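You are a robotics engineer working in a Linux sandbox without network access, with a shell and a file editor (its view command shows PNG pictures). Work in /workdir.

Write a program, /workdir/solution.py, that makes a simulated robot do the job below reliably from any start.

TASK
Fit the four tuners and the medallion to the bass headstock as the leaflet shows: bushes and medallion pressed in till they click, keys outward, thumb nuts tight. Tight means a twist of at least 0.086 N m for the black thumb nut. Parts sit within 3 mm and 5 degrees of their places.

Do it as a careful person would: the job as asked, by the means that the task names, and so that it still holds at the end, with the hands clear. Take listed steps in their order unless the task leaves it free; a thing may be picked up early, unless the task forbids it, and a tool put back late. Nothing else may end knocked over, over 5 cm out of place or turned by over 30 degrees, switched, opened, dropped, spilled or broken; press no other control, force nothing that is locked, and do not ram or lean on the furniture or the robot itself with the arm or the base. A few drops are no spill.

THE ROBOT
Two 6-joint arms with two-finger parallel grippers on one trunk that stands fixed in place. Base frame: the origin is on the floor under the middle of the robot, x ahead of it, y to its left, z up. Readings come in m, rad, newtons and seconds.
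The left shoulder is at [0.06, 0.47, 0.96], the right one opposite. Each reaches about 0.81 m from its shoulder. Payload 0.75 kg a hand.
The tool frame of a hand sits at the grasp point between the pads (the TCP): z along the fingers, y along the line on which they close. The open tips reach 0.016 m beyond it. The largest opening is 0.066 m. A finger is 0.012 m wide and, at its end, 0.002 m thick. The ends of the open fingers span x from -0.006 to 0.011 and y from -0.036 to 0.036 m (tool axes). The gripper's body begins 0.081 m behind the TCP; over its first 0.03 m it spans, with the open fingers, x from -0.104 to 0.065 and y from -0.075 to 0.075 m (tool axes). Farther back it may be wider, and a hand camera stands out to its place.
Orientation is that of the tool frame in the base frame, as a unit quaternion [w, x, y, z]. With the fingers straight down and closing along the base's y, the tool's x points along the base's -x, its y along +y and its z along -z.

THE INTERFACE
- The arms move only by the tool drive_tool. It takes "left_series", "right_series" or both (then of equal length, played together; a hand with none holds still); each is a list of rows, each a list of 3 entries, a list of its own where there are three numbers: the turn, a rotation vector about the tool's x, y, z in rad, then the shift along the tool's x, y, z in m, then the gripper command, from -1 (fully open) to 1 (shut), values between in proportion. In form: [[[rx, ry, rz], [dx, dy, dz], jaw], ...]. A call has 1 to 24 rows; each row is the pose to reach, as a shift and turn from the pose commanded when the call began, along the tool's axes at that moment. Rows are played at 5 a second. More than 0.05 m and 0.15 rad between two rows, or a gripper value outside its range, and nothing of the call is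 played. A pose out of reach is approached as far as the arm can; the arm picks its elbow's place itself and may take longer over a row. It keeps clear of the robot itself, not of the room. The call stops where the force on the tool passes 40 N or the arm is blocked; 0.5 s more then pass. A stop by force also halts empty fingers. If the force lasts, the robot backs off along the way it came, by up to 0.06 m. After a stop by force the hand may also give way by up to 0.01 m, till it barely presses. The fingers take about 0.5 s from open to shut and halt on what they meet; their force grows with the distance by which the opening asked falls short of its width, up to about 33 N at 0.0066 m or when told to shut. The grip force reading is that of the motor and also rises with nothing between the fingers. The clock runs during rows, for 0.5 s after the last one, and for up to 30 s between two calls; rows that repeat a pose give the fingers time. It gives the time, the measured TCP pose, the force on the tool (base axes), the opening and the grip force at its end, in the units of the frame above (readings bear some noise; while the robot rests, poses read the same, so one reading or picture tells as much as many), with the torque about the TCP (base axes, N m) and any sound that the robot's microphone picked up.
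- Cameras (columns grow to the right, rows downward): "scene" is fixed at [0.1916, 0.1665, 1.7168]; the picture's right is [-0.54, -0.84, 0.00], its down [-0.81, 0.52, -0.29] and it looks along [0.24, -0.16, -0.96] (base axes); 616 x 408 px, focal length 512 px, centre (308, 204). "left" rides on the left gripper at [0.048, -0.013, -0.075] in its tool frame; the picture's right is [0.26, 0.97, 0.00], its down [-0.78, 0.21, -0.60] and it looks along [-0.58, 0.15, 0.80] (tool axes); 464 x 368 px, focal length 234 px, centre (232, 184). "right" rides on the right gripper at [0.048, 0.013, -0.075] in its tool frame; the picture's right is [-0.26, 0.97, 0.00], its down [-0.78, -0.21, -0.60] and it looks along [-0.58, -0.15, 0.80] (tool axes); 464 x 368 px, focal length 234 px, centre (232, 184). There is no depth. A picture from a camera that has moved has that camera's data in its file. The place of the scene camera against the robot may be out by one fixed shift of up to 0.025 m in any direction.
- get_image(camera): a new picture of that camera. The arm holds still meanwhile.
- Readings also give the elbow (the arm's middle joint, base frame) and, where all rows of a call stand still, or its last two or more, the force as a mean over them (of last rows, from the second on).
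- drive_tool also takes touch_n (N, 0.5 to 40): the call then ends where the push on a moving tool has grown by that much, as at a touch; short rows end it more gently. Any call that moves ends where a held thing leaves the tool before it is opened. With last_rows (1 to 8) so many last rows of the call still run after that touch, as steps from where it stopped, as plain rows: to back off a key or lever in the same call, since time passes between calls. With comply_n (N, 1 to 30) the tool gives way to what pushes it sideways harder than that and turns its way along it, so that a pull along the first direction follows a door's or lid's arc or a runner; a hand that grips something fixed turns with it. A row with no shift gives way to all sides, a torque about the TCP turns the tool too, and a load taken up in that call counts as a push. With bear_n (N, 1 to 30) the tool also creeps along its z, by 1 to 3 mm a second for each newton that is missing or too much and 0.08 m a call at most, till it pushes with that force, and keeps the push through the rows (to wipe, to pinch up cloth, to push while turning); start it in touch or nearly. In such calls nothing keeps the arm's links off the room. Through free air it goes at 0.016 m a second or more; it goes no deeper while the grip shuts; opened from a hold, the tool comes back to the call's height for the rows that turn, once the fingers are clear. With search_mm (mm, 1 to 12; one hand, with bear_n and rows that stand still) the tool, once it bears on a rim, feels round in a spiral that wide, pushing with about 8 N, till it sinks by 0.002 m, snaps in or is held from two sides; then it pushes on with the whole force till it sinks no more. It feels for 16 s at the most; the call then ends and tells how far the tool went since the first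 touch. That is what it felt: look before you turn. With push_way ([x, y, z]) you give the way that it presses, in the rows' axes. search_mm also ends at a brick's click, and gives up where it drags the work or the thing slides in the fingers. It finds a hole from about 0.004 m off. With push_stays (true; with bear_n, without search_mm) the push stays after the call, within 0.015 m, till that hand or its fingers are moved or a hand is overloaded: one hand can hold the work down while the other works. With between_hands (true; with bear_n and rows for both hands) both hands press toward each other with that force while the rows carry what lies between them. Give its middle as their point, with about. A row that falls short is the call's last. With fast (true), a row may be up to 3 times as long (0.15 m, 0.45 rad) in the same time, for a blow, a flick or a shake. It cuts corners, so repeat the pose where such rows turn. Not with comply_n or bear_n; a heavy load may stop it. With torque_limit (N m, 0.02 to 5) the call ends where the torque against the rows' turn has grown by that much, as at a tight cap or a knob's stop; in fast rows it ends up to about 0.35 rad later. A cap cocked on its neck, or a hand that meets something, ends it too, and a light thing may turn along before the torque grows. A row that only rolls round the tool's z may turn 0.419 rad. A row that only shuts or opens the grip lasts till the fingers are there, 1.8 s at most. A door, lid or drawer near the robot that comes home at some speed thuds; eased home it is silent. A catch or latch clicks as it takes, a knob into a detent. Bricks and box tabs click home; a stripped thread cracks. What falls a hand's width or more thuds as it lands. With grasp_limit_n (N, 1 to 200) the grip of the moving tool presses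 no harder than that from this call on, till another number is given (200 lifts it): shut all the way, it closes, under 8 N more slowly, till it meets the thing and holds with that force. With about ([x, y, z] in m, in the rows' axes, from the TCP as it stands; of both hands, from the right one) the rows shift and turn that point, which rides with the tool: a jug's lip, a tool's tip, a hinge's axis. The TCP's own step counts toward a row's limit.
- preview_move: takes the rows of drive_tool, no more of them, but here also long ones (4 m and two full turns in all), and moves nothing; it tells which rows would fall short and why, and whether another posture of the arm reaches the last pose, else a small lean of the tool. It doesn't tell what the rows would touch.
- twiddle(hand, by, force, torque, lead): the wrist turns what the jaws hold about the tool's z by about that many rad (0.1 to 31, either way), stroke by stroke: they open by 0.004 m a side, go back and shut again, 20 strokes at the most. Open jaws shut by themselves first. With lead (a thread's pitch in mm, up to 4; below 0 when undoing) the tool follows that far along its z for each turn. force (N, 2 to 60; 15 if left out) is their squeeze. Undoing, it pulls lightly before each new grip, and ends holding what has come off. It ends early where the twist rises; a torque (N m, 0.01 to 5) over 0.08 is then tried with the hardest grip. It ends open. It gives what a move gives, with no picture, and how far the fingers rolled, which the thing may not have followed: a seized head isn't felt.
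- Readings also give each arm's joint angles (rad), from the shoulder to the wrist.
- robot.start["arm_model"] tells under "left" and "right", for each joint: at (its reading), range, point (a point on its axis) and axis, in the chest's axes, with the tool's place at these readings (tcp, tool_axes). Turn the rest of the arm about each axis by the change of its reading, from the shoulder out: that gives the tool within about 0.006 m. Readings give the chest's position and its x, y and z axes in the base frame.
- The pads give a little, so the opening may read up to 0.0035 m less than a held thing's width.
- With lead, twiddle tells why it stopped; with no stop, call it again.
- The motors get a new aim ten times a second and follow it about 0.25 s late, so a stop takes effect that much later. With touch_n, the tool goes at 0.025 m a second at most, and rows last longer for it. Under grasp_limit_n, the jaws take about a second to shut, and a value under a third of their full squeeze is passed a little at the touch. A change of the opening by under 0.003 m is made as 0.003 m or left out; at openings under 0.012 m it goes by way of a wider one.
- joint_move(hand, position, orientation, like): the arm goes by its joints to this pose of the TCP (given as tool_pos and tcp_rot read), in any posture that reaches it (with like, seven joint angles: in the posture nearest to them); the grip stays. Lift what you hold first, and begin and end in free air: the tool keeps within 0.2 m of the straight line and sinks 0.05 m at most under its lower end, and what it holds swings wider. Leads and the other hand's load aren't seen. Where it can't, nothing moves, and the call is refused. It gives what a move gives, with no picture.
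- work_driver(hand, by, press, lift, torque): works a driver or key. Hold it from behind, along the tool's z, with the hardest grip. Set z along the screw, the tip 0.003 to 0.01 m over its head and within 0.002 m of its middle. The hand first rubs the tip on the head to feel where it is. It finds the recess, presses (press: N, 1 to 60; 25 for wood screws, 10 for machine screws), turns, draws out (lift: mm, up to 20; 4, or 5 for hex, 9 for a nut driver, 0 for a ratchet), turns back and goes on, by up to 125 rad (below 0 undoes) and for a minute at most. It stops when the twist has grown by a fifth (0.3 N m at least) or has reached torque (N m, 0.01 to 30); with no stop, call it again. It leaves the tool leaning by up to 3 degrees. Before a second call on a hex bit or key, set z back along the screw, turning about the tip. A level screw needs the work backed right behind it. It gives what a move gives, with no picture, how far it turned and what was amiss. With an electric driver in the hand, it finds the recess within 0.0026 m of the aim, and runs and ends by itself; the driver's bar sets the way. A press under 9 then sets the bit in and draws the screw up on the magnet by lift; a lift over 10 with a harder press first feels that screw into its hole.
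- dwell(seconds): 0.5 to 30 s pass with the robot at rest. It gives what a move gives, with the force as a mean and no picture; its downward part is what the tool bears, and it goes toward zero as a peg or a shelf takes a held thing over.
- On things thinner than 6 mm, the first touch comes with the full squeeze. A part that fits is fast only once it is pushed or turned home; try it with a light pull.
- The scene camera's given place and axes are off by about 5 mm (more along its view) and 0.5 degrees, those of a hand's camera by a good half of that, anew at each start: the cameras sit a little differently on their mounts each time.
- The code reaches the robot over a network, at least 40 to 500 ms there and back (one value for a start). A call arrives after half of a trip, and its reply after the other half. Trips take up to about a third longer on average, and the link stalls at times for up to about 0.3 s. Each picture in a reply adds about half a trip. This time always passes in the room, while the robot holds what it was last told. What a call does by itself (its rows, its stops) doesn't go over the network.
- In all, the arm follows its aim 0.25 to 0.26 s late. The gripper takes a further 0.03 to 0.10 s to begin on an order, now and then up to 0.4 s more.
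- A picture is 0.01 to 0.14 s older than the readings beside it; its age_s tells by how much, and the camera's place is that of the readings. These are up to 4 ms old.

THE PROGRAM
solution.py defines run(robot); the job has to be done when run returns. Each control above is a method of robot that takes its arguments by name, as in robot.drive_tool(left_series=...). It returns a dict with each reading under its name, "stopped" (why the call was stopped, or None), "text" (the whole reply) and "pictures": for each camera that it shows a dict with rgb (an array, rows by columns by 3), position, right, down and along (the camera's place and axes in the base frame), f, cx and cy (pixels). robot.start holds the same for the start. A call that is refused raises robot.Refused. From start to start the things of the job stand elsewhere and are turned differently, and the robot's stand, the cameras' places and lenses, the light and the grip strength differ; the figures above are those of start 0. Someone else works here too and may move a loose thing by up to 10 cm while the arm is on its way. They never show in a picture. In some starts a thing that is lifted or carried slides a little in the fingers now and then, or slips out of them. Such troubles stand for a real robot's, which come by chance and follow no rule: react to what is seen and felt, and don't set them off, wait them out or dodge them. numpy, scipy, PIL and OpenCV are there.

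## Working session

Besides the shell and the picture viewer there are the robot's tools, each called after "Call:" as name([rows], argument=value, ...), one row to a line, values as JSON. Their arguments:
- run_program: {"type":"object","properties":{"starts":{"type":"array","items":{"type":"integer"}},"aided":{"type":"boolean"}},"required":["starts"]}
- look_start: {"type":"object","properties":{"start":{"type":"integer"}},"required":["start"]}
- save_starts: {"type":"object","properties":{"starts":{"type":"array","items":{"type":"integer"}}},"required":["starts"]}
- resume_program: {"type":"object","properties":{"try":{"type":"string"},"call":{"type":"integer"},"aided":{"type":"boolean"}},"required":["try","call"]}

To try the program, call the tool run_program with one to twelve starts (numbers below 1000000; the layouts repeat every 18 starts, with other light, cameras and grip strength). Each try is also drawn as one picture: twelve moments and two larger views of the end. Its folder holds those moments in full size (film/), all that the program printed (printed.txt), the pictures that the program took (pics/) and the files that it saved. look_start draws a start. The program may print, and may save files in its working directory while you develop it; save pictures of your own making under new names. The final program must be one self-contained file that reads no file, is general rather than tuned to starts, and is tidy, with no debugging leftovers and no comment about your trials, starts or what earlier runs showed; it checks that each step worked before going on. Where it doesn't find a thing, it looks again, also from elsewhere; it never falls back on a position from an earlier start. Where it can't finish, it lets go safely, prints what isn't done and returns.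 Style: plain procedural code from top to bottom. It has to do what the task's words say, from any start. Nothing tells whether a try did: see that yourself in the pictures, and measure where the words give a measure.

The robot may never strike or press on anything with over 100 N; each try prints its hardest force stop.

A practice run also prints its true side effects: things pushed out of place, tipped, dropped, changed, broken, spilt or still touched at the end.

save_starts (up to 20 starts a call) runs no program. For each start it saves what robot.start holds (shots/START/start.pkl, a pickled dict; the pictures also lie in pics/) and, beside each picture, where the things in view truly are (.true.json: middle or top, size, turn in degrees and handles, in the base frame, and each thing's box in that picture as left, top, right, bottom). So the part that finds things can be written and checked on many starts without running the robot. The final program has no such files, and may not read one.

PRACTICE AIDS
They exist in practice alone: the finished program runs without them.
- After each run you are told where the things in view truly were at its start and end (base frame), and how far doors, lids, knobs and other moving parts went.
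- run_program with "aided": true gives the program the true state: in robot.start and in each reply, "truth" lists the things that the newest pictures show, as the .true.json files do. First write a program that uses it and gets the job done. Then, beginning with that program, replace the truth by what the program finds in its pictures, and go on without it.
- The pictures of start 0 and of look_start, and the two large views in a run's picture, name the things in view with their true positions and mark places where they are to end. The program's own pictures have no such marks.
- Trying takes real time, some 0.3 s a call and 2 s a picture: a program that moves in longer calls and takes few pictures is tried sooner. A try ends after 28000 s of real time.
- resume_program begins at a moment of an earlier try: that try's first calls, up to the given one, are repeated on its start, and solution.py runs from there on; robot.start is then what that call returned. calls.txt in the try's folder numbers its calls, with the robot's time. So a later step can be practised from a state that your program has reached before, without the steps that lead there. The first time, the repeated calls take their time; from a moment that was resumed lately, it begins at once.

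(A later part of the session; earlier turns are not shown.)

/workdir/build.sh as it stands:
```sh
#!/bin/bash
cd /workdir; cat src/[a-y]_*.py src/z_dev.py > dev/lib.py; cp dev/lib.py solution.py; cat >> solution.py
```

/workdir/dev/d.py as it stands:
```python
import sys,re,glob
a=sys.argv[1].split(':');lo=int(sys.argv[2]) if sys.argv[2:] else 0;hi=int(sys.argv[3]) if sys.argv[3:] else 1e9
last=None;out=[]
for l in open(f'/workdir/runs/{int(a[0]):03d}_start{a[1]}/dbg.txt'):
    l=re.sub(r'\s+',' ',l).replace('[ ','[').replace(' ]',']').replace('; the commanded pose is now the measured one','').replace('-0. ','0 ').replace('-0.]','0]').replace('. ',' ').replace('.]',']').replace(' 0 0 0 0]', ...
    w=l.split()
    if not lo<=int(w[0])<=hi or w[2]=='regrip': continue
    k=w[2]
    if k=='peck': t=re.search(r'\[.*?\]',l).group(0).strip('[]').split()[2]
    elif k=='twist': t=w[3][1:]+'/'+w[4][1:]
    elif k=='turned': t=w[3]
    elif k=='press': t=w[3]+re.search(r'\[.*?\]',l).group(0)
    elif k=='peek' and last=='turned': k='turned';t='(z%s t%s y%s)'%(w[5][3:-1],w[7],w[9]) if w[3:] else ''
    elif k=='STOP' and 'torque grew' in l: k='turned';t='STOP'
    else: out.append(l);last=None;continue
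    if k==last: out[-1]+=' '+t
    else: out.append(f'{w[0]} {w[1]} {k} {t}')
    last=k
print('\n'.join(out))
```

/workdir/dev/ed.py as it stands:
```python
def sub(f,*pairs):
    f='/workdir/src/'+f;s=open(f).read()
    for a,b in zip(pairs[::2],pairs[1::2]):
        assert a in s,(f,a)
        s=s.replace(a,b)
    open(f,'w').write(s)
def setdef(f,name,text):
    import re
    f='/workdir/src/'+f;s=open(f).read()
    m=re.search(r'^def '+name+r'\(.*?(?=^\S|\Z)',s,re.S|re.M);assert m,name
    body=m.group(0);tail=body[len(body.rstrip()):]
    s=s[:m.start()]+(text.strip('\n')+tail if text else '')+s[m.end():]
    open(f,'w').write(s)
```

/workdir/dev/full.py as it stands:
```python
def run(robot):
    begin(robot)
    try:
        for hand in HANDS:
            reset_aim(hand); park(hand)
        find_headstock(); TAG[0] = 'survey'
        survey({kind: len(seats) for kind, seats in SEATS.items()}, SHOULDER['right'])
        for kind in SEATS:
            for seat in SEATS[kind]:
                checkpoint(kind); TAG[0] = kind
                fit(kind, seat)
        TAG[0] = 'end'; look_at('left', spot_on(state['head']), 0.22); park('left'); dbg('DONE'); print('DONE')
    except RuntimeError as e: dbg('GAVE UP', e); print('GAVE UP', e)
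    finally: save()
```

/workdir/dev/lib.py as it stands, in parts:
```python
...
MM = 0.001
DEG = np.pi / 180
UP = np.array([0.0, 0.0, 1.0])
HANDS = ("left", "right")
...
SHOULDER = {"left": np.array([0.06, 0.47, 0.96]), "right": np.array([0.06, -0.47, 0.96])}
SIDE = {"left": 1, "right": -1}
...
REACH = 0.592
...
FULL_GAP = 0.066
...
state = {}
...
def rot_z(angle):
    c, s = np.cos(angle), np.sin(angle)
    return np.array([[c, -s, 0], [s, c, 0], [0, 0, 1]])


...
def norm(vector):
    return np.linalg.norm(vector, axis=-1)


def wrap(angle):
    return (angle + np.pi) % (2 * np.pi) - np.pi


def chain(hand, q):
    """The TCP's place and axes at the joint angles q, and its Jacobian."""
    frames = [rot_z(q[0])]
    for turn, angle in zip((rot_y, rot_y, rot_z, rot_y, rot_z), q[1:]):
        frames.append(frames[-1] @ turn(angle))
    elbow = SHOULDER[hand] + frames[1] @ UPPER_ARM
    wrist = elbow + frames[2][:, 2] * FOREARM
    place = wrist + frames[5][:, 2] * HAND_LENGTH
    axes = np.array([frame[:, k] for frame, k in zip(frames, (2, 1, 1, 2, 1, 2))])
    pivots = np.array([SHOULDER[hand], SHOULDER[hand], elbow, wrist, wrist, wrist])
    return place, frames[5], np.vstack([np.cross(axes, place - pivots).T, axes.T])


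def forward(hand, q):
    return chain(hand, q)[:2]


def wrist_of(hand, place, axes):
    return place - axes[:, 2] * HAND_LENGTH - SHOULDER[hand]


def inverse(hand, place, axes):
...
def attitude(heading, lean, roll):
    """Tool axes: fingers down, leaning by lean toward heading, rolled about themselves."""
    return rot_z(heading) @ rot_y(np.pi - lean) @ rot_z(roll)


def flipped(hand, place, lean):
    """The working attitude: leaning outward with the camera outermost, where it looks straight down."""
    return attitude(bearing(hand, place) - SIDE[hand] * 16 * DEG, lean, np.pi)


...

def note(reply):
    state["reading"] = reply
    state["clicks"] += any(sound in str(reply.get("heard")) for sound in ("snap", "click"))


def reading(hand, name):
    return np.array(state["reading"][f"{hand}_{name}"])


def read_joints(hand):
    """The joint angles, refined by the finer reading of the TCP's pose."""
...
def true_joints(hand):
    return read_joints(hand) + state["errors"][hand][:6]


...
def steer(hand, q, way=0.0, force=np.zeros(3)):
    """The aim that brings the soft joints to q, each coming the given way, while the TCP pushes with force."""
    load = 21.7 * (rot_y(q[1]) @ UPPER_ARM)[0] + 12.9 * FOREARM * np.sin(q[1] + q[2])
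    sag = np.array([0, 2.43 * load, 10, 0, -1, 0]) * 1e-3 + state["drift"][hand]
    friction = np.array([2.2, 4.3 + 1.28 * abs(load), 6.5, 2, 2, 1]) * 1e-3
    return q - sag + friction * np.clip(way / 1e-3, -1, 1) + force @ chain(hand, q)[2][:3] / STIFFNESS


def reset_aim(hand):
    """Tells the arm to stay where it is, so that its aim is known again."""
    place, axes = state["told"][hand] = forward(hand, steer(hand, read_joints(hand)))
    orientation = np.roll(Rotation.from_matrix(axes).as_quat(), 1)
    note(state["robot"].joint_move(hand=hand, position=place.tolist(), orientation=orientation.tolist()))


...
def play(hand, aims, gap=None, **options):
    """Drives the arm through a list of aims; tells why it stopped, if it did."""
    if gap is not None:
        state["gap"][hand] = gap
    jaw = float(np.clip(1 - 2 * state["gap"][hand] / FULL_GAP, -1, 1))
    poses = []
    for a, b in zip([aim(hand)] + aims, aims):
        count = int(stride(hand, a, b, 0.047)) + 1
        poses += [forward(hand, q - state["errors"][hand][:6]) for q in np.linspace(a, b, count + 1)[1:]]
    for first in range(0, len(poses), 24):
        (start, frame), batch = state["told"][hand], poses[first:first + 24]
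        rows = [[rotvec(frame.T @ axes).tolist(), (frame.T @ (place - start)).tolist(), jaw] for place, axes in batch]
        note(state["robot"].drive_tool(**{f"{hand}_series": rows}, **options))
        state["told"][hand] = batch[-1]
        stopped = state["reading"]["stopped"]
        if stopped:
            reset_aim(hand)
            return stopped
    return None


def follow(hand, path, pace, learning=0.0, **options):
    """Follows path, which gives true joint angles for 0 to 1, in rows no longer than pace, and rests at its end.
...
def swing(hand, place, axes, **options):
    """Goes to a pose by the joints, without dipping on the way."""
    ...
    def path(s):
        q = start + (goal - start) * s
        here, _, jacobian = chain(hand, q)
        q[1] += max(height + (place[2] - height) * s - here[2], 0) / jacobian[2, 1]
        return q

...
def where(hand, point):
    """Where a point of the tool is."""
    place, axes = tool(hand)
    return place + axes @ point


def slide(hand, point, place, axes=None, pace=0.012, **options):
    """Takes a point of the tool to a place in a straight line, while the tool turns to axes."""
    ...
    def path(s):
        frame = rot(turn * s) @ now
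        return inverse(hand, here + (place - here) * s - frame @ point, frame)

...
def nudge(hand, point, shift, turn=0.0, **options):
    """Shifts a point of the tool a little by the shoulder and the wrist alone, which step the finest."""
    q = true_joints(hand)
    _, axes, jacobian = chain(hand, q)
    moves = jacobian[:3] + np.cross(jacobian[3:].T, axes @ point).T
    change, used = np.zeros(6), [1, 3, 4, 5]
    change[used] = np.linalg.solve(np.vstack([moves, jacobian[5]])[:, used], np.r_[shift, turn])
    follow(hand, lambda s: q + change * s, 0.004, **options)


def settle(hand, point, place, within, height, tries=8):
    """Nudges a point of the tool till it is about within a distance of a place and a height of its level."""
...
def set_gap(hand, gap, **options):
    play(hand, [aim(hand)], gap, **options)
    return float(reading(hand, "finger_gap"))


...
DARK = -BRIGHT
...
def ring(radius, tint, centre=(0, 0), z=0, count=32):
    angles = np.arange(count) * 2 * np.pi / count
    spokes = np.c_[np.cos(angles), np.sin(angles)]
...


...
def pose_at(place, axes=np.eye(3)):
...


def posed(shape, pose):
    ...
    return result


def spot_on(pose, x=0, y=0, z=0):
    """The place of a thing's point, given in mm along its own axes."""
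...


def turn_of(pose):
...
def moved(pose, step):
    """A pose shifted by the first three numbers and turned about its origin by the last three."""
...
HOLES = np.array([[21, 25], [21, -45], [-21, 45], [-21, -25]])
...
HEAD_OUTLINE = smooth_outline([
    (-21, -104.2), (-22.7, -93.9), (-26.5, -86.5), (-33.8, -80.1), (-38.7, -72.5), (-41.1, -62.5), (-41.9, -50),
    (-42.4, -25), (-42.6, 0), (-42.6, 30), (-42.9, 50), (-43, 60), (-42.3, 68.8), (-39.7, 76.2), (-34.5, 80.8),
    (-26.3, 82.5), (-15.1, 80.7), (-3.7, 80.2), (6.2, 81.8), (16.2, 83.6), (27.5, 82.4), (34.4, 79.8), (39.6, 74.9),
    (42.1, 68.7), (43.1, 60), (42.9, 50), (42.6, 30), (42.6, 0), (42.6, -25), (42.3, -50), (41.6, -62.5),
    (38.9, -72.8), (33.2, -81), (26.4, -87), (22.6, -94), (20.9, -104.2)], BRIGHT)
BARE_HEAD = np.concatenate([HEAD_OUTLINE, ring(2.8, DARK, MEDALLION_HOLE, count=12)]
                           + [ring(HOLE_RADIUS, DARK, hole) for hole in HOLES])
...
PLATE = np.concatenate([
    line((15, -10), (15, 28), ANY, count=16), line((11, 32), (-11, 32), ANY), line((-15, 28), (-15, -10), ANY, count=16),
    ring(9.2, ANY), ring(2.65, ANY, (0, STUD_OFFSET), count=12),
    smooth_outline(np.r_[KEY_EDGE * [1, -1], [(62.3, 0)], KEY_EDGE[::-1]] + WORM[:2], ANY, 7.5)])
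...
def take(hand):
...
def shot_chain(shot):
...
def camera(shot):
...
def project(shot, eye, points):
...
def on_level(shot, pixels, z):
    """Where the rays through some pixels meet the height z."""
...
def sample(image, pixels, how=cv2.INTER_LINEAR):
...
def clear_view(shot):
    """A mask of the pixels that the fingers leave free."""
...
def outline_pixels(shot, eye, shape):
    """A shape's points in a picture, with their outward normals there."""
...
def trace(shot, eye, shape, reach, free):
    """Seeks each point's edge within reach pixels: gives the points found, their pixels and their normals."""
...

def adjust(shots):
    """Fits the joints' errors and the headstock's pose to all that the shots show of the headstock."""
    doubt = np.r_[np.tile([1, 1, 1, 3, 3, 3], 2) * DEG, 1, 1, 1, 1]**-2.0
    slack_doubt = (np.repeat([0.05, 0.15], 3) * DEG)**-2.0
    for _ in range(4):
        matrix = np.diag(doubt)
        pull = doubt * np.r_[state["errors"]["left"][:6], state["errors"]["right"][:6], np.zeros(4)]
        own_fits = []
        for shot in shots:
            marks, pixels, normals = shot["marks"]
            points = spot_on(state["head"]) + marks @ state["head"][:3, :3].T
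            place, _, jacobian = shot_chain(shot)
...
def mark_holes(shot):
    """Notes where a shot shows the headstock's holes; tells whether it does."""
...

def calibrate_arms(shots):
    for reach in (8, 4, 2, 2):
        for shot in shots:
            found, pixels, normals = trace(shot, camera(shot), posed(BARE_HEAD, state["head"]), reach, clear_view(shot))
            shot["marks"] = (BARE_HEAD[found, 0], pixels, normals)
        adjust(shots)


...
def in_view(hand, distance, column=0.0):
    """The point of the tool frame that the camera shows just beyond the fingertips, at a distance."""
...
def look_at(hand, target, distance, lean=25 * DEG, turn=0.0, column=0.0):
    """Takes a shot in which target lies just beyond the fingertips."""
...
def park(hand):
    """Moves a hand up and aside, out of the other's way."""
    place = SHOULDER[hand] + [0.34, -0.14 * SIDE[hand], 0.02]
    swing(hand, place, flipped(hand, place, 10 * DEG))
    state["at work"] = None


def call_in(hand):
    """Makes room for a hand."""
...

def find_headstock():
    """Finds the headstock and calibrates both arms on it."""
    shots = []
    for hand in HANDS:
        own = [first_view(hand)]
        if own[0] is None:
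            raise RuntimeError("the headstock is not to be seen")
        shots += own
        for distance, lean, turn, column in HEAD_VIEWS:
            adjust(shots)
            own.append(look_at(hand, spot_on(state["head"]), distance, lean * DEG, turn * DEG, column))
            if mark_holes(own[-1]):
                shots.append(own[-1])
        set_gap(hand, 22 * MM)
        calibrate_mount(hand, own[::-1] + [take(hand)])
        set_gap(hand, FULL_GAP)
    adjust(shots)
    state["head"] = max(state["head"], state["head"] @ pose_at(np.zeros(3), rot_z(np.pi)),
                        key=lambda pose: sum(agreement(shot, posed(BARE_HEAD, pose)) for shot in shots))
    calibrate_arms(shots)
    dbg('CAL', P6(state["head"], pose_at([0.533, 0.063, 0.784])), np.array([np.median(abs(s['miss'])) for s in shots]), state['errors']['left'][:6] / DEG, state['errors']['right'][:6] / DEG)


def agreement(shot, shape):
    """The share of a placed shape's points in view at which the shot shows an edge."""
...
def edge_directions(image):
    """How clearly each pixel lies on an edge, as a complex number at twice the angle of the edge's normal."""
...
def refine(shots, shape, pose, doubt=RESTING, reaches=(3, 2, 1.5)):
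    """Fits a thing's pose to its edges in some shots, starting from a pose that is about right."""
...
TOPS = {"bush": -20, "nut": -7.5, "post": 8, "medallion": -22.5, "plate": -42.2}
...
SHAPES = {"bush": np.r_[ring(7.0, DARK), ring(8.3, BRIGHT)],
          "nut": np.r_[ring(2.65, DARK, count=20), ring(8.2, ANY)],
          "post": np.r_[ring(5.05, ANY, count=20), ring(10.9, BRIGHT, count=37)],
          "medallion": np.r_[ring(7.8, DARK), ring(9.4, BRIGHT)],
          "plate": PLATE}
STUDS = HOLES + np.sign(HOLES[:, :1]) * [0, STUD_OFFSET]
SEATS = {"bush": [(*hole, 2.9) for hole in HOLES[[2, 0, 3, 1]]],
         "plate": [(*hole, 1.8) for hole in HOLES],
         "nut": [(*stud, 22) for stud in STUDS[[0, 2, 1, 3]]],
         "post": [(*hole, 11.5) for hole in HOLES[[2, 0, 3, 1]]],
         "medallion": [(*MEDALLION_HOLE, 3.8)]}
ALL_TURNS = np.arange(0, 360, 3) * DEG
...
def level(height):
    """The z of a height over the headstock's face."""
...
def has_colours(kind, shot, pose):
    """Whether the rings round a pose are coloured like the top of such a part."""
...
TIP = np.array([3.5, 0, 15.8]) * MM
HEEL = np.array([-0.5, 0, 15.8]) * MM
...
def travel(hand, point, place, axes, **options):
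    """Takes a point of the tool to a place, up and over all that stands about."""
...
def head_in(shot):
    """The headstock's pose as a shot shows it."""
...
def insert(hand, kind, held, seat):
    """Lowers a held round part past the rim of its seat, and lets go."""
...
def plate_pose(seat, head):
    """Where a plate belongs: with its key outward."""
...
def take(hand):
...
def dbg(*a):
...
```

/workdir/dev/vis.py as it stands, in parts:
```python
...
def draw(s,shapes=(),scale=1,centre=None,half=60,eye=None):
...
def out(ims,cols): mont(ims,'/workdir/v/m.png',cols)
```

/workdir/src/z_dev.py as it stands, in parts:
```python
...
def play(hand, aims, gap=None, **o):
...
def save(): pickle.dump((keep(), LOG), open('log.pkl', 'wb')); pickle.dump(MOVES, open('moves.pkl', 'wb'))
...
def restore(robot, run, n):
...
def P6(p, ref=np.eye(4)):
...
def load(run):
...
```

```bash
cd /workdir; grep CHECK runs/037_start7/dbg.txt | tr '\n' ' '; cat > dev/x.py <<'E'
def run(robot):
    import glob
    n=sorted(int(f.split('_')[-1][:-4]) for f in glob.glob('/workdir/runs/037_start7/ck_*'))[1]
    restore(robot,'037_start7',n)
    try:
        hand='left'; seat=SEATS['bush'][0]
        top = spot_on(head_in(look_at(hand, spot_on(state["head"], *seat), 0.135)), *seat)
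        axes=flipped(hand, top, 22*DEG); X=axes[:,0]*[1,1,0]; X/=norm(X); Y=axes[:,1]
        for gap,dx in ((11.5,0),(13,0),(10,0),(11.5,-2),(13,-2),(10,-3)):
            travel(hand, HEEL, top + UP * 5 * MM, axes, gap=0.02); g=set_gap(hand,gap*MM); g=set_gap(hand,gap*MM); o=[]
            for dy in (-1.5,-1,-0.5,0,0.5,1,1.5):
                p=top+Y*dy*MM+X*dx*MM
                settle(hand, HEEL, p + UP * 1.5 * MM, 0.35 * MM, 0.7 * MM, 8)
                q = true_joints(hand); r=[]
                for force in (1, 8, 16):
                    play(hand, [steer(hand, q, np.eye(6)[1], -UP * force)] * 4)
                    r.append(((where(hand,HEEL)-top)@np.array([X,Y,UP]).T/MM).round(1))
                o.append('%s>%s g%.1f'%(r[0][1:].tolist(),r[2].tolist(),reading(hand,'finger_gap')*1e3))
                try: slide(hand, HEEL, top + UP * 4 * MM)
                except RuntimeError: pass
            print(gap,dx,g,'\n  '.join(o))
    finally: save()
E
./build.sh < dev/x.py
```

```text
73 136s CHECKPOINT bush 125 200s CHECKPOINT bush 162 245s CHECKPOINT bush 200 291s CHECKPOINT bush 258 362s CHECKPOINT plate 291 417s CHECKPOINT plate 341 494s CHECKPOINT plate 376 552s CHECKPOINT plate 408 604s CHECKPOINT nut 
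```

Call:
resume_program(try="037_start7", call=125)

```text
start 7: the program ran to its end; ended at 636 s after 322 calls; force stops 0; side effects: none; picture: runs/038_start7/film.png
truly, at the start (base frame, m): tuner plate middle [0.465, 0.181, 0.746], turned -120.0 degrees; geared string post middle [0.441, -0.069, 0.769], turned -90.0 degrees; tuner plate middle [0.446, 0.326, 0.746], turned -121.0 degrees; geared string post middle [0.441, -0.123, 0.769], turned -90.0 degrees; tuner plate middle [0.573, 0.22, 0.746], turned -92.0 degrees; geared string post middle [0.441, -0.177, 0.769], turned -90.0 degrees; tuner plate middle [0.607, 0.351, 0.746], turned -84.0 degrees; geared string post middle [0.441, -0.231, 0.769], turned -90.0 degrees; brass bush middle [0.352, 0.193, 0.757], turned -78.0 degrees; black thumb nut middle [0.361, -0.07, 0.766], turned -90.0 degrees; brass bush middle [0.368, 0.143, 0.757], turned -92.0 degrees; black thumb nut middle [0.361, -0.12, 0.766], turned -90.0 degrees; brass bush middle [0.361, 0.08, 0.757], turned -90.0 degrees; black thumb nut middle [0.361, -0.17, 0.766], turned -90.0 degrees; brass bush middle [0.361, 0.03, 0.757], turned -90.0 degrees; black thumb nut middle [0.361, -0.22, 0.766], turned -90.0 degrees
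truly, at the end (base frame, m): tuner plate middle [0.465, 0.181, 0.746], turned -120.0 degrees; geared string post middle [0.441, -0.069, 0.769], turned -90.0 degrees; tuner plate middle [0.446, 0.326, 0.746], turned -121.0 degrees; geared string post middle [0.441, -0.123, 0.769], turned -90.0 degrees; tuner plate middle [0.573, 0.22, 0.746], turned -92.0 degrees; geared string post middle [0.441, -0.177, 0.769], turned -90.0 degrees; tuner plate middle [0.607, 0.351, 0.746], turned -84.0 degrees; geared string post middle [0.441, -0.231, 0.769], turned -90.0 degrees; brass bush middle [0.512, 0.108, 0.78], turned -65.0 degrees; black thumb nut middle [0.361, -0.07, 0.766], turned -90.0 degrees; brass bush middle [0.368, 0.143, 0.757], turned -92.0 degrees; black thumb nut middle [0.361, -0.12, 0.766], turned -90.0 degrees; brass bush middle [0.361, 0.08, 0.757], turned -90.0 degrees; black thumb nut middle [0.361, -0.17, 0.766], turned -90.0 degrees; brass bush middle [0.361, 0.03, 0.757], turned -90.0 degrees; black thumb nut middle [0.361, -0.22, 0.766], turned -90.0 degrees
11.5 0 0.0112 [-1.2, -0.3]>[-1.7, -3.1, -2.7] g11.4
  [-0.4, 0.2]>[-0.9, -0.4, -0.2] g11.2
  [-0.3, 0.1]>[-0.2, -0.3, -0.3] g11.2
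  [0.3, 0.0]>[-0.2, 0.2, -0.4] g11.2
  [1.0, -0.1]>[-1.3, 3.0, -2.4] g11.2
  [2.2, -1.2]>[-1.0, 3.2, -2.8] g11.2
  [1.4, -0.0]>[-1.5, 3.0, -2.9] g11.2
13 0 0.0132 [-0.8, 0.0]>[-0.9, -0.9, -0.4] g13.2
  [-0.8, -0.1]>[0.0, -0.9, -0.5] g13.6
  [-0.5, -0.1]>[-0.5, -0.6, -0.5] g13.4
  [-0.2, -0.1]>[0.0, -0.3, -0.4] g13.2
  [0.8, -0.2]>[0.3, 0.7, -0.7] g13.6
  [1.6, 0.2]>[-1.0, 1.5, -0.8] g13.4
  [1.8, -0.2]>[-1.0, 2.7, -2.7] g12.8
10 0 0.0104 [-1.4, -0.2]>[-0.8, -1.5, -0.7] g10.4
  [-0.5, 0.2]>[-0.3, -0.8, -0.6] g10.2
  [0.4, -0.1]>[-0.2, 0.2, -0.6] g10.4
  [0.2, 0.0]>[-0.4, 0.1, -0.4] g10.4
  [1.1, -0.1]>[-0.1, 1.0, -0.6] g10.0
  [1.6, -0.0]>[-0.1, 1.7, -0.4] g10.0
  [1.7, -0.0]>[-1.6, 3.3, -2.9] g10.4
11.5 -2 0.0112 [-1.3, 0.2]>[-2.5, -1.7, -0.4] g11.2
  [-0.7, -0.1]>[-2.3, -0.6, -0.8] g11.6
  [-0.3, 0.0]>[-2.6, -0.3, -0.4] g11.2
  [0.6, -0.1]>[-2.1, 3.1, -2.6] g11.2
  [0.6, -0.1]>[-1.9, 1.1, -0.8] g11.8
  [0.8, -0.4]>[-2.6, 1.0, -1.9] g12.4
  [2.0, -0.4]>[-2.6, 3.2, -2.7] g11.0
13 -2 0.0132 [-1.3, -0.0]>[-2.3, -1.3, -0.5] g13.2
  [-0.0, -0.2]>[-4.5, -0.0, -2.1] g14.4
  [-0.2, -0.4]>[-4.2, 0.1, -2.3] g14.4
  [0.5, -0.2]>[-3.8, 0.0, -1.6] g14.0
  [0.8, -0.1]>[-2.9, 1.4, -1.0] g12.8
  [1.1, 0.1]>[-1.6, 1.1, -0.5] g12.8
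  [0.6, -0.3]>[-2.2, 0.5, -0.7] g12.8
10 -3 0.0096 [-0.7, -0.3]>[-3.6, -0.7, -0.7] g9.6
  [-0.5, 0.0]>[-3.6, -0.6, -0.4] g9.6
  [-1.0, -0.3]>[-3.6, -1.2, -0.7] g10.0
  [-0.1, -0.4]>[-4.2, -0.2, -0.9] g9.6
  [-0.3, 1.3]>[-4.2, -0.2, -0.8] g9.6
  [1.1, -0.2]>[-3.3, 1.2, -0.7] g9.4
  [1.6, -0.1]>[-3.3, 4.0, -3.1] g9.6
```

```bash
cd /workdir; python dev/d.py 37:7 420 435; python dev/d.py 37:8 445 456; cat > dev/t2.py <<'E'
import sys; sys.path.insert(0,'dev')
from vis import *
ims=[]
for r,n in (('37:7',432),('37:8',454)):
    L=load(r); s=[s for s in L if s['n']==n][0]; p=spot_on(state['head'],*SEATS['nut'][0])+UP*4.8*MM
    ims+=[draw(s,[posed(SHAPES['nut'],pose_at(p))],4,p,45)]
L=load('37:1'); s=[s for s in L if s['n']==549][0]; p=spot_on(state['head'],-172,-132,-7.5)
ims+=[draw(s,[posed(SHAPES['nut'],pose_at(p))],4,p,45)]
s=[s for s in L if s['n']==1254][0]; p=spot_on(state['head'],-92,-186,8)
ims+=[draw(s,[posed(SHAPES['post'],pose_at(p))],4,p,45)]
s=[s for s in L if s['n']==414][0]; p=state['head']@pose_at(np.array([-47,79,-42.2])*MM,rot_z(-177.7*DEG))
ims+=[draw(s,[posed(PLATE,p)],2,spot_on(p,20),90)]
s=[s for s in L if s['n']==1251][0]; p=spot_on(state['head'],*SEATS['post'][0])
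ims+=[draw(s,[posed(SHAPES['post'],pose_at(p))],4,p,45)]
out(ims,3)
E
python dev/t2.py && echo ok
```

```text
420 617s hold [0 0] 0.76 tilt 0.0 gap 0.0168 [0.361, -0.07, 0.767] tilt 0 yaw -90.0
421 620s held [-0.7 0.5 58.2] F [2 0 -2] gap 0.0168
424 624s hold [-0.4 0.2 0 0 0 -0.1] 0.26 tilt 0.2 gap 0.0168 [0.554, 0.111, 0.813] tilt 0 yaw -65.0
424 624s head [0.1 0.2 -0.3 0 0 0]
425 625s peck 0.7 -3 -4.2
428 628s peek [0.554, 0.111, 0.805] tilt 0 yaw -65.0
432 632s head [-0.1 0.5 -0.2 0 0 0]
432 632s sight [0.1 -0.3] 0.38
432 632s placed False [0.554, 0.111, 0.801] tilt 0 yaw -65.0
432 632s MISHAP the nut is not at its place
445 629s peck 1.1 0.4 -0.5 -1.1 -4.6
450 634s peek [0.554, 0.111, 0.803] tilt 1 yaw -65.0
454 638s head [0.3 0 0 0 0 0.1]
454 638s sight [0.2 0.3] 0.31
454 638s placed False [0.554, 0.111, 0.801] tilt 0 yaw -65.0
454 638s MISHAP the nut is not at its place
ok
```

View /workdir/v/m.png

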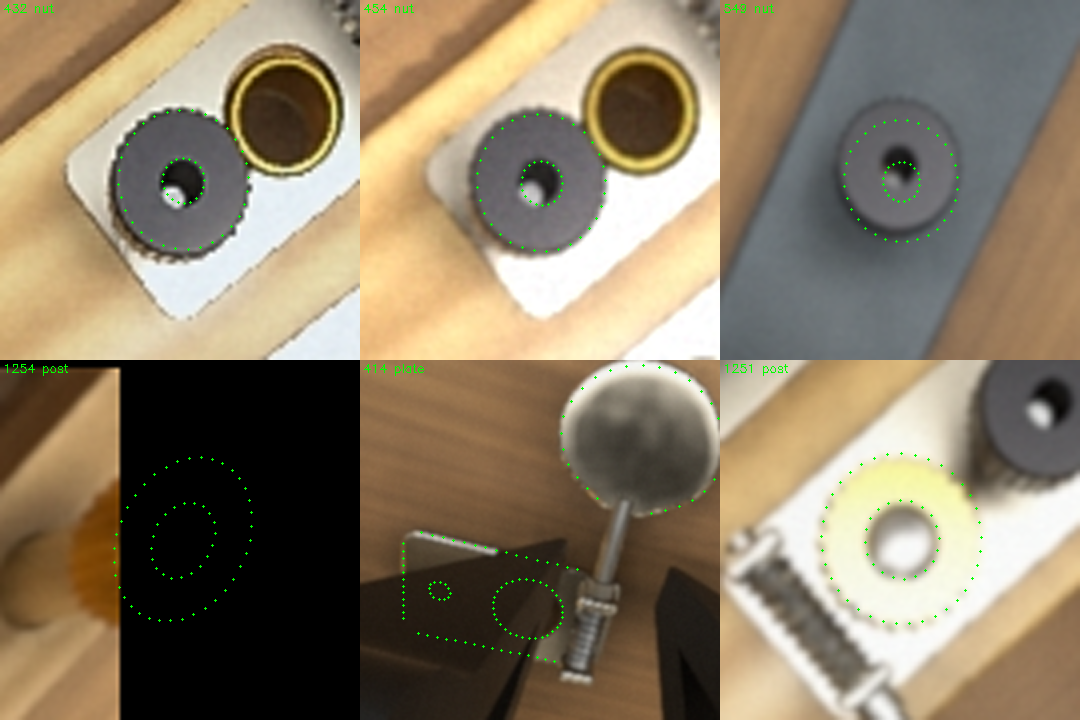

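```bash
cd /workdir; cat > dev/moved.py <<'E'
import sys; sys.path.insert(0,'dev')
from lib import *
for r in sys.argv[1:]:
    L=load(r); known={}
    for s in L:
        p,A,_=shot_chain(s); tip=p+A@TIP
        for t in s['truth'] or []:
            k=t['name']; c=np.array(t['centre']); K=known.setdefault(k,[])
            if s['tag'] in ('','survey') and len(K)<4 and all(norm(c-o)>0.004 for o in K): K.append(c); continue
            if all(norm(c-o)>0.004 for o in K) and (norm(c-tip)>0.045 or s['gap']>0.03) and not (abs(c[0]-0.533)<0.05 and abs(c[1]-0.045)<0.075 and c[2]>0.77):
                print(r,s['n'],s['tag'],k,t['centre'],t.get('tilt'),t['yaw']); K.append(c)
E
python dev/moved.py 37:0 37:1 37:3 37:4 37:5 37:6 37:7 37:8; sed -n '1003,1005p' runs/037_start5/calls.txt | cut -c1-300
```

```text
37:0 185 bush tuner leaflet [0.738, 0.042, 0.873] 0 -88.0
37:0 376 plate black wound coil [0.527, 0.478, 0.746] 0 -94.0
37:0 381 plate cream wound coil [0.587, 0.478, 0.746] 0 -87.0
1003 1691.3 s drive_tool
1004 1692.2 s joint_move
1005 1693.3 s drive_tool
```

```bash
cd /workdir; python dev/d.py 37:4 1047 1060; cat > dev/t2.py <<'E'
import sys; sys.path.insert(0,'dev')
from vis import *
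L=load('37:6'); last=None
for s in L:
    T=[(t['centre'],t['size'],t['yaw'],t['tilt'],t['foot_top_z']) for t in s['truth'] or [] if 'bush' in t['name'] and t['centre'][0]>0.5 and t['centre'][2]<0.79]
    if T and T!=last: print(s['n'],T); last=T
    if s['n']>200: break
p=spot_on(state['head'],*SEATS['bush'][0])
ims=[draw(s,[],6,p,25) for s in L if s['n'] in (98,100,110,112,114,116)]
out(ims,6)
E
python dev/t2.py; python dev/d.py 37:6 135 150
```

```text
1047 1723s FETCH post right lean 32
1050 1726s sight [-0.2 -0.5] 0.94
1057 1746s STOP stopped in row 10 (right hand): the force on the tool passed its limit at 40 N (the readings are from after the stop)
1057 1746s MISHAP stopped in row 10 (right hand): the force on the tool passed its limit at 40 N (the readings are from after the stop)
98 [([0.512, 0.108, 0.786], [0.018, 0.017, 0.014], -68.0, 37, [0.774, 0.799])]
169 [([0.513, 0.108, 0.786], [0.018, 0.017, 0.014], -69.0, 40, [0.773, 0.799])]
189 [([0.512, 0.107, 0.779], [0.018, 0.017, 0.014], -33.0, 78, [0.767, 0.791])]
209 [([0.512, 0.107, 0.779], [0.018, 0.017, 0.014], -30.0, 79, [0.767, 0.791])]
```

```bash
cd /workdir; cat > dev/mv.py <<'E'
import sys; sys.path.insert(0,'dev')
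from lib import *
r=sys.argv[1]; load(r); a=r.split(':'); M=pickle.load(open(f'/workdir/runs/{int(a[0]):03d}_start{a[1]}/moves.pkl','rb'))
for m in M:
    if int(sys.argv[2])<=m['n']<=int(sys.argv[3]):
        p,A=forward(m['hand'],m['q']); print(m['n'],m['hand'][0],m['rows'],(m['q']/DEG).round(1),((p+A@TIP)*1e3).round(1),m['F'].round())
E
python dev/mv.py 37:4 1044 1060 | tr -s ' '
```

```text
1044 l 10 [ -20.6 -2.4 108.9 -3.5 63.6 -161.2] [406.6 325.9 965.8] [ 4. -2. 0.]
1046 r 47 [ 28.3 15.6 116.7 17.1 25.5 146.8] [ 440.2 -233.1 835.8] [ 2. 0. -1.]
1048 r 4 [ 28.2 21.1 116.1 38.5 16.5 124.7] [ 460.8 -210.6 816.5] [-0. 1. -0.]
1049 r 5 [ 28.1 23.1 116. 43.4 15.1 119.7] [ 462.2 -210.7 803.3] [ 0. 0. -2.]
1051 r 8 [ 28. 26.2 116.3 52.9 12.7 109.8] [ 462.3 -211.9 782.6] [ 2. 2. -2.]
1052 r 14 [ 23.8 26.8 116.6 86.5 19.4 83.1] [ 476.8 -207.2 796.6] [ 1. 0. -1.]
1053 r 14 [ 19.5 28.9 117. 83. 30.4 95.3] [ 459.2 -213.7 786.4] [ 1. 2. -0.]
1054 r 12 [ 15.2 32.7 117.3 98.8 41. 85.9] [ 472. -213.6 791.9] [ 1. 1. -2.]
1055 r 14 [ 10.9 39. 117.6 104.5 56.3 89.9] [ 465.7 -216.3 789.9] [ 0. 0. -2.]
1057 r 12 [ 5.1 47.9 117.5 117.7 78.2 81.3] [ 488.5 -245.5 810. ] [-3. -1. 2.]
1058 r 1 [ 5.1 47.9 117.5 117.8 78.2 81.1] [ 488.8 -245.5 810.4] [-3. -0. 1.]
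1059 r 3 [ 5.6 46.4 117.6 117.7 78. 82. ] [ 490.5 -242.1 820.7] [-1. 0. -2.]
1060 r 17 [ 21.3 -2.2 108.3 3.6 64.3 161.2] [ 404.8 -321.2 967.2] [ 2. 0. -0.]
```

```bash
cd /workdir; python dev/mv.py 37:4 1084 1092 | tr -s ' '; python dev/mv.py 37:4 1124 1133 | tr -s ' '; python - <<'E'
import pickle
s=pickle.load(open('/workdir/shots/0/start.pkl','rb'))
m=s['arm_model']['right']; print([ (j['range']) for j in (m['joints'] if 'joints' in m else [v for v in m.values() if isinstance(v,dict)])])
E
python dev/d.py 37:4 1060 1095 | cut -c1-150;  python dev/d.py 37:4 1126 1134 | cut -c1-150
```

```text
1084 r 4 [ 32.8 16. 115.9 19.4 25.5 144.5] [ 422.9 -198.1 838.1] [ 3. 2. -2.]
1086 r 4 [ 32.8 21.3 115.3 41.1 17.1 122.3] [ 440.7 -174.2 819.1] [-1. -1. 0.]
1087 r 4 [ 32.7 23.4 115.6 46.7 15.3 116.6] [ 441.2 -175.2 804.7] [-3. -1. -2.]
1089 r 5 [ 32.6 26.2 115.9 56.6 13.3 105.9] [ 441.6 -175.3 786.1] [ 1. -0. -0.]
1090 r 3 [ 32.7 26.1 115.8 53.6 13.1 108.7] [ 441.6 -176.7 785.5] [-1. -2. 1.]
1091 r 3 [ 32.9 26.1 115.8 51.7 12.9 110.7] [ 441.4 -176.7 785.3] [ 0. -1. -1.]
1092 r 3 [ 33. 26.1 115.7 49.8 13. 112.2] [ 441.2 -177.1 785.1] [-3. -0. 0.]
1125 r 10 [ 26.7 11.7 123.2 21.7 22.8 141.7] [ 421.2 -252.5 836.1] [ 4. 1. -1.]
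1127 r 5 [ 25.5 17.3 126.1 82.8 13.6 79.1] [ 441.7 -230.6 818.6] [-1. -0. -0.]
1128 r 3 [ 25.5 19.6 126.1 93.3 13.4 68.4] [ 442.9 -230.5 805.6] [ 1. 0. -1.]
1130 r 5 [ 25.5 22.8 126.5 107.9 14. 53.2] [ 441.7 -231.5 786.1] [-1. -0. -1.]
1131 r 3 [ 25.6 22.8 126.5 106. 13.8 55.3] [ 440.8 -232.1 785. ] [-1. -0. -1.]
1132 r 1 [ 25.5 22.8 126.5 107.3 13.8 54.1] [ 441.8 -231.9 785.6] [ 1. -0. -0.]
[]
1083 1779s SURVEY post [[-91.0, -294.0], [-91.0, -240.0]]
1085 1781s FETCH post right lean 32
1088 1785s sight [-0.4 -0.3] 0.96
1095 1794s at [0.1 0.6 -0.2] F [-1 0 -2] gap 0.0338
1126 1839s FETCH post right lean 37
1129 1842s sight [-0.5 -0.7] 0.98
1131 1845s at [0.1 0.2 0.2] F [-1 0 -1] gap 0.0341
1133 1846s hold [0.6 0.2] 0.89 tilt 0.0 gap 0.0211 [0.441, -0.23, 0.769] tilt 0 yaw -97.0
1134 1850s held [1.2 0.7 74.8] F [0 -1 -2] gap 0.0211
```

```bash
cd /workdir; cat > dev/t3.py <<'E'
import sys; sys.path.insert(0,'dev')
from vis import *
ims=[]
for r in ('37:1','37:4','37:5','37:0'):
    L=load(r); C=[s for s in L if s['tag']=='' and s['gap']>0.06 and mark_holes(s)]
    adjust(C); calibrate_arms(C)
    print(r,'slack',np.std([s['slack'] for s in C],0)/DEG, P6(state["head"], pose_at([0.533, 0.063, 0.784])))
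    S=[s for s in L if 'post' in s]
    S=[S[0]]+[s for s in S if s['hand']=='left'][:1]
    I=np.eye(4)
    shape=np.concatenate([HEAD_OUTLINE]+[ring(7.0,DARK,h,2.9) for h in HOLES]+[ring(8.4,DARK,h,22) for h in STUDS]+[posed(PLATE[-24:],plate_pose(x,I)) for x in SEATS['plate']])
    for s in S:
        best=max((refine([s],shape,moved(state['head'],np.r_[dx,dy,0,0,0,0]*MM),np.r_[5*MM,5*MM,5*MM,DEG,DEG,DEG],(4,3,2,2,1.5)) for dx in (-6,-3,0,3,6) for dy in (-6,-3,0,3,6)),key=lambda p:agreement(s,posed(shape,p)))
        print(' side',s['hand'],P6(best,state['head']),agreement(s,posed(shape,best)))
        found, pixels, normals = trace(s, camera(s), posed(shape,best), 1.5, clear_view(s)); s['marks']=(shape[found,0],pixels,normals)
    e0={h:state['errors'][h].copy() for h in HANDS}
    adjust(C+S);adjust(C+S);adjust(C+S)
    print(' after',np.std([s['slack'] for s in C],0)/DEG,[s['slack']/DEG for s in S],P6(state["head"], pose_at([0.533, 0.063, 0.784])),[(state['errors'][h]-e0[h])[:6]/DEG for h in HANDS])
E
python dev/t3.py | tr -s ' '
```

```text
37:1 slack [0.02 0.02 0.01 0.05 0.06 0.04] [2.2 9.1 3.1 0. 0. 1. ]
 side right [ 4.5 -2.1 -0.3 0.6 -0.6 -0.4] 0.3795620437956204
 after [0.02 0.02 0.01 0.05 0.06 0.04] [array([ 0.09, -0.11, -0.03, 0.03, -0.01, 0.03])] [ 2.9 9. -0.6 0. 0. 1.1] [array([ 0.01, 0.49, -0.22, 0.01, -0.13, -0.01]), array([ 0.07, 0.24, 0.15, -0.22, -0.45, -0.02])]
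37:4 slack [0.01 0.01 0.01 0.02 0.05 0.03] [ 1.3 -1.6 0.5 0. 0. -0.7]
 side right [-3.1 0.4 -1.3 0.6 0.1 0.8] 0.3803827751196172
 side left [-0.5 -2. -2.2 -0.5 -0.5 -0.3] 0.342042755344418
 after [0.02 0.02 0.01 0.03 0.1 0.04] [array([ 0.01, 0.01, -0. , 0.07, 0.19, -0.01]), array([ 0.03, -0.08, -0. , -0.11, 0.32, 0.1 ])] [ 3.1 -0.9 -6.9 0. 0. -0.4] [array([ 0.21, 0.99, -0.5 , -0.18, -0.12, -0.01]), array([-0.16, 1.34, -1.25, 0.29, 0.17, -0.54])]
37:5 slack [0.01 0.02 0.01 0.04 0.05 0.04] [ 4.4 -12.4 1. 0. 0. -0.9]
 side right [1.3 0.4 0.1 0.6 0.3 0.8] 0.3817733990147783
 after [0.01 0.03 0.01 0.04 0.08 0.03] [array([ 0.09, -0.03, 0.02, 0.18, 0.24, 0.1 ])] [ 6.3 -11.8 -1. 0. 0. -0.2] [array([ 0.08, 0.32, -0.2 , 0.16, -0.17, -0.67]), array([-0.08, 0.43, -0.38, 0.12, -0.2 , -0.89])]
37:0 slack [0.01 0.02 0.01 0.03 0.05 0.03] [-1.1 -0.6 -0.8 0. 0. -0.6]
 side right [ 0.3 -0.5 -0.7 0.3 -0.2 0.5] 0.3907766990291262
 after [0.01 0.02 0.01 0.03 0.06 0.03] [array([ 0.05, -0.03, -0.02, 0.18, 0. , 0.17])] [-0.1 -0.3 -2.7 0. 0. -0.3] [array([ 0.05, 0.28, -0.15, 0.07, -0.1 , -0.33]), array([-0.06, 0.43, -0.47, 0.1 , 0.03, -0.43])]
```

```bash
cd /workdir; cat > dev/e1.py <<'E'
import sys; sys.path.insert(0,'/workdir/dev')
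from ed import *
setdef('b_move.py','note','''
def note(reply):
    state["reading"], heard = reply, str(reply.get("heard"))
    state["clicks"] += ("snap" in heard or "click" in heard) - ("pop" in heard)
''')
setdef('b_move.py','reset_aim','''
def jaw_for(hand):
    return float(np.clip(1 - 2 * state["gap"][hand] / FULL_GAP, -1, 1))


def reset_aim(hand):
    """Tells the arm to stay where it is, so that its aim is known again; where it may not, it backs off first."""
    robot = state["robot"]
    for _ in range(6):
        place, axes = state["told"][hand] = forward(hand, steer(hand, read_joints(hand)))
        orientation = np.roll(Rotation.from_matrix(axes).as_quat(), 1)
        try:
            return note(robot.joint_move(hand=hand, position=place.tolist(), orientation=orientation.tolist()))
        except robot.Refused:
            shift = (0.01 * UP + 0.02 * (SHOULDER[hand] - place)) @ axes
            note(robot.drive_tool(**{f"{hand}_series": [[[0, 0, 0], shift.tolist(), jaw_for(hand)]]}))
    raise RuntimeError(f"the {hand} arm is stuck")
''')
sub('b_move.py','''    jaw = float(np.clip(1 - 2 * state["gap"][hand] / FULL_GAP, -1, 1))
    poses = []''','''    jaw, poses = jaw_for(hand), []''','''            reset_aim(hand)
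            return stopped''','''            for either in sorted(HANDS, key=lambda either: either != hand):
                reset_aim(either)
            return stopped''','''    follow(hand, lambda s: q + change * s, 0.004, **options)''','''    change /= max(abs(change).max() / 0.12, 1)
    follow(hand, lambda s: q + change * s, 0.004, **options)''')
setdef('e_survey.py','look_at','''
def viewpoint(hand, target, distance, lean=25 * DEG, turn=0.0, column=0.0):
    """The joint angles at which the camera shows target just beyond the fingertips."""
    point = in_view(hand, distance, column)
    for extra in np.arange(0, 40 * DEG, DEG):
        axes = flipped(hand, target, lean + extra) @ rot_z(SIDE[hand] * turn)
        place = target - axes @ point
        axes = flipped(hand, place, lean + extra) @ rot_z(SIDE[hand] * turn)
        if norm(wrist_of(hand, target - axes @ point, axes)) <= REACH:
            break
    return inverse(hand, target - axes @ point, axes)


def look_at(hand, *view):
    call_in(hand)
    swing(hand, *forward(hand, viewpoint(hand, *view)), gap=FULL_GAP)
    return take(hand)


def look_across(hand, target, distance):
    """Takes three shots of a target between which only the first joint turns, so that they show heights truly."""
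    call_in(hand)
    middle, shots = viewpoint(hand, target, distance), []
    step = np.eye(6)[0] * 0.2 * distance / norm((target - SHOULDER[hand])[:2])
    for count in (-1.3, -1, 0, 1):
        swing(hand, *forward(hand, middle + count * step), gap=FULL_GAP)
        if count >= -1:
            shots.append(take(hand))
    return shots


def look_from_side(hand, target):
    """Brings a hand's camera to where it sees the other hand's fingers from the side when they are at target."""
    lean = flipped(other_than(hand), target, np.pi / 2)[:, 2]
    axes = attitude(np.arctan2(lean[1], lean[0]) - SIDE[hand] * np.pi / 2, 62 * DEG, np.pi)
    swing(hand, target - axes @ in_view(hand, 0.19), axes, gap=FULL_GAP)
''')
sub('e_survey.py','''10 * DEG))
    state["at work"] = None
''','''10 * DEG))
''','''    shots = []
    for hand in HANDS:''','''    shots, side_shots = [], []
    for hand in HANDS:''','''        set_gap(hand, FULL_GAP)
    adjust(shots)
''','''        adjust(shots)
        look_from_side(hand, spot_on(state["head"], z=45))
        side_shots.append(take(hand))
''','''    calibrate_arms(shots)
''','''    calibrate_arms(shots)
    for shot in side_shots:
        state["side slack"][shot["hand"]] = slack_in(shot)
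''','''def find_headstock():''','''def slack_in(shot):
    """How far the joints have given way in the posture of a shot of the bare headstock."""
    doubt = np.repeat([5 * MM, 1.5 * DEG], 3)
    seen = refine([shot], BARE_HEAD, sweep([shot], BARE_HEAD, spot_on(state["head"]), 0.02, [turn_of(state["head"])])[0],
                  doubt, (5, 3, 2, 2))
    pose = state["head"] @ np.linalg.inv(seen) @ pose_at(*shot_chain(shot)[:2])
    dbg('SIDE', P6(seen, state["head"]), match([shot], posed(BARE_HEAD, seen)))
    return wrap(inverse(shot["hand"], spot_on(pose), pose[:3, :3]) - shot["q"] - state["errors"][shot["hand"]][:6])


def find_headstock():''')
setdef('e_survey.py','sweep','''
def match(shots, shape):
    """How well the edges in some shots run along a placed shape, where it is in view: 1 at the best."""
    total, count = 0, 0
    for shot in shots:
        pixels, normals = outline_pixels(shot, camera(shot), shape)
        edges, free = edge_directions(shot["rgb"]), sample(clear_view(shot), pixels[None], cv2.INTER_NEAREST)
        seen = sample(edges.real, pixels[None]) + 1j * sample(edges.imag, pixels[None])
        total += np.sum(free * seen * (normals @ [1, -1j])**2).real
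        count += max(free.sum(), 0.4 * len(shape))
    return total / count


def sweep(shots, shape, centre, radius, turns=(0.0,), count=1):
    """The poses near centre, and at its height, at which a shape best matches the edges in some shots."""
    pitch = max(0.5 * MM, 0.8 * norm(centre - camera(shots[0])[0]) / shots[0]["f"])
    size = norm(shape[:, 0, :2]).max()
    half = int((radius + size) / pitch) + 6
    grid = centre + np.dstack([*np.meshgrid(*[np.arange(-half, half + 1)] * 2), np.zeros((2 * half + 1,) * 2)]) * pitch
    views = []
    for shot in shots:
        pixels = project(shot, camera(shot), grid)
        free = cv2.erode(sample(clear_view(shot), pixels, cv2.INTER_NEAREST), np.ones((3, 3)))
        views.append((shot, camera(shot), edge_directions(sample(shot["rgb"], pixels, cv2.INTER_CUBIC)) * free))
    best, best_turn = np.full(grid.shape[:2], -np.inf), np.zeros(grid.shape[:2])
    for turn in turns:
        model, score = posed(shape, pose_at(centre, rot_z(turn))), 0
        for shot, eye, edges in views:
            flat = on_level(shot, project(shot, eye, model[:, 0]), centre[2]) - centre
            cells = (flat[:, :2] / pitch).round().astype(int)
            span = abs(cells).max()
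            stencil = np.zeros((2 * span + 1,) * 2, np.complex64)
            np.add.at(stencil, (cells[:, 1] + span, cells[:, 0] + span), (model[:, 1, :2] @ [1, 1j])**2)
            score += cv2.filter2D(edges.real, -1, stencil.real) + cv2.filter2D(edges.imag, -1, stencil.imag)
        best_turn[score > best] = turn
        best = np.maximum(best, score)
    best[norm(grid - centre) > radius] = -np.inf
    found = []
    while len(found) < count and best.max() > -np.inf:
        cell = np.unravel_index(best.argmax(), best.shape)
        found.append(pose_at(grid[cell], rot_z(best_turn[cell])))
        best[norm(grid - grid[cell]) < min(size, 0.02)] = -np.inf
    return found
''')
sub('a_kin.py','''def chain(''','''def other_than(hand):
    return HANDS[hand == "left"]


def chain(''')
E
python dev/e1.py; ./build.sh < dev/full.py; cat > dev/t3.py <<'E'
import sys; sys.path.insert(0,'dev')
from lib import *
import json,glob
T=json.load(open([f for f in glob.glob('shots/17/**/*.true.json',recursive=True) if 'scene' in f][0])); print([t for t in (T if isinstance(T,list) else T['things']) if 'leaf' in t['name']])
R={k:[] for k in SHAPES}
for r in sys.argv[1:]:
    L=load(r); W=state['head']@np.linalg.inv(pose_at([0.533,0.063,0.784]))
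    print([t for s in L for t in s['truth'] or [] if 'leaf' in t['name']][:1])
    for s in [s for s in L if s['tag']=='survey']:
        for kind in SHAPES:
            if kind=='plate' and s['hand']=='right': continue
            P=[(W@np.r_[t['centre'],1])[:2] for t in s['truth'] if kind in t['name']]+([(W@[0.361,-0.02,0.76,1])[:2]] if kind=='medallion' else [])
            for pose in sweep([s],SHAPES[kind],np.r_[camera(s)[0][:2], level(TOPS[kind])],0.154,ALL_TURNS[::2] if kind=='plate' else (0.,),8):
                pose=refine([s],SHAPES[kind],pose); m=posed(SHAPES[kind],pose)
                d=min([norm(spot_on(pose,23*(kind=='plate'))[:2]-p) for p in P]+[1])
                R[kind].append((d<0.007,match([s],m),agreement(s,m),has_colours(kind,s,pose)))
pickle.dump(R,open('v/R.pkl','wb'))
for k,v in R.items():
    v=np.array(v,float); p=v[v[:,0]>0]; n=v[(v[:,0]==0)&(v[:,3]>0)]
    print(k,len(p),'pos match',np.percentile(p[:,1],[5,25,50]),'agree',np.percentile(p[:,2],[5,25,50]),'col %.2f'%p[:,3].mean(),'neg match',np.sort(n[:,1])[-4:],'agree',np.sort(n[:,2])[-4:])
E
time python dev/t3.py 37:0 37:1 37:5 37:7 37:8
```

```text
[]
[{'name': 'tuner leaflet', 'centre': [0.738, 0.042, 0.873], 'size': [0.42, 0.193, 0.265], 'yaw': -88.0, 'tilt': 0, 'foot_top_z': [0.74, 1.005]}]
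[]
[]
[]
[]
bush 67 pos match [0.61 0.8  0.86] agree [0.53 0.84 0.97] col 0.93 neg match [0.15 0.24 0.46] agree [0.19 0.3  0.33]
nut 90 pos match [0.48 0.71 0.79] agree [0.44 0.69 0.77] col 0.93 neg match [0.51 0.51 0.53 0.6 ] agree [0.52 0.52 0.58 0.6 ]
post 67 pos match [0.66 0.73 0.86] agree [0.5  0.69 0.78] col 0.85 neg match [0.5  0.51 0.55 0.55] agree [0.49 0.52 0.53 0.58]
medallion 12 pos match [0.74 0.86 0.89] agree [0.34 0.76 0.9 ] col 0.67 neg match [] agree []
plate 61 pos match [0.34 0.8  0.91] agree [0.4  0.78 0.9 ] col 1.00 neg match [0.49 0.51 0.53 0.55] agree [0.48 0.49 0.49 0.5 ]
real	1m39.612s
user	1m38.378s
sys	0m2.315s
```

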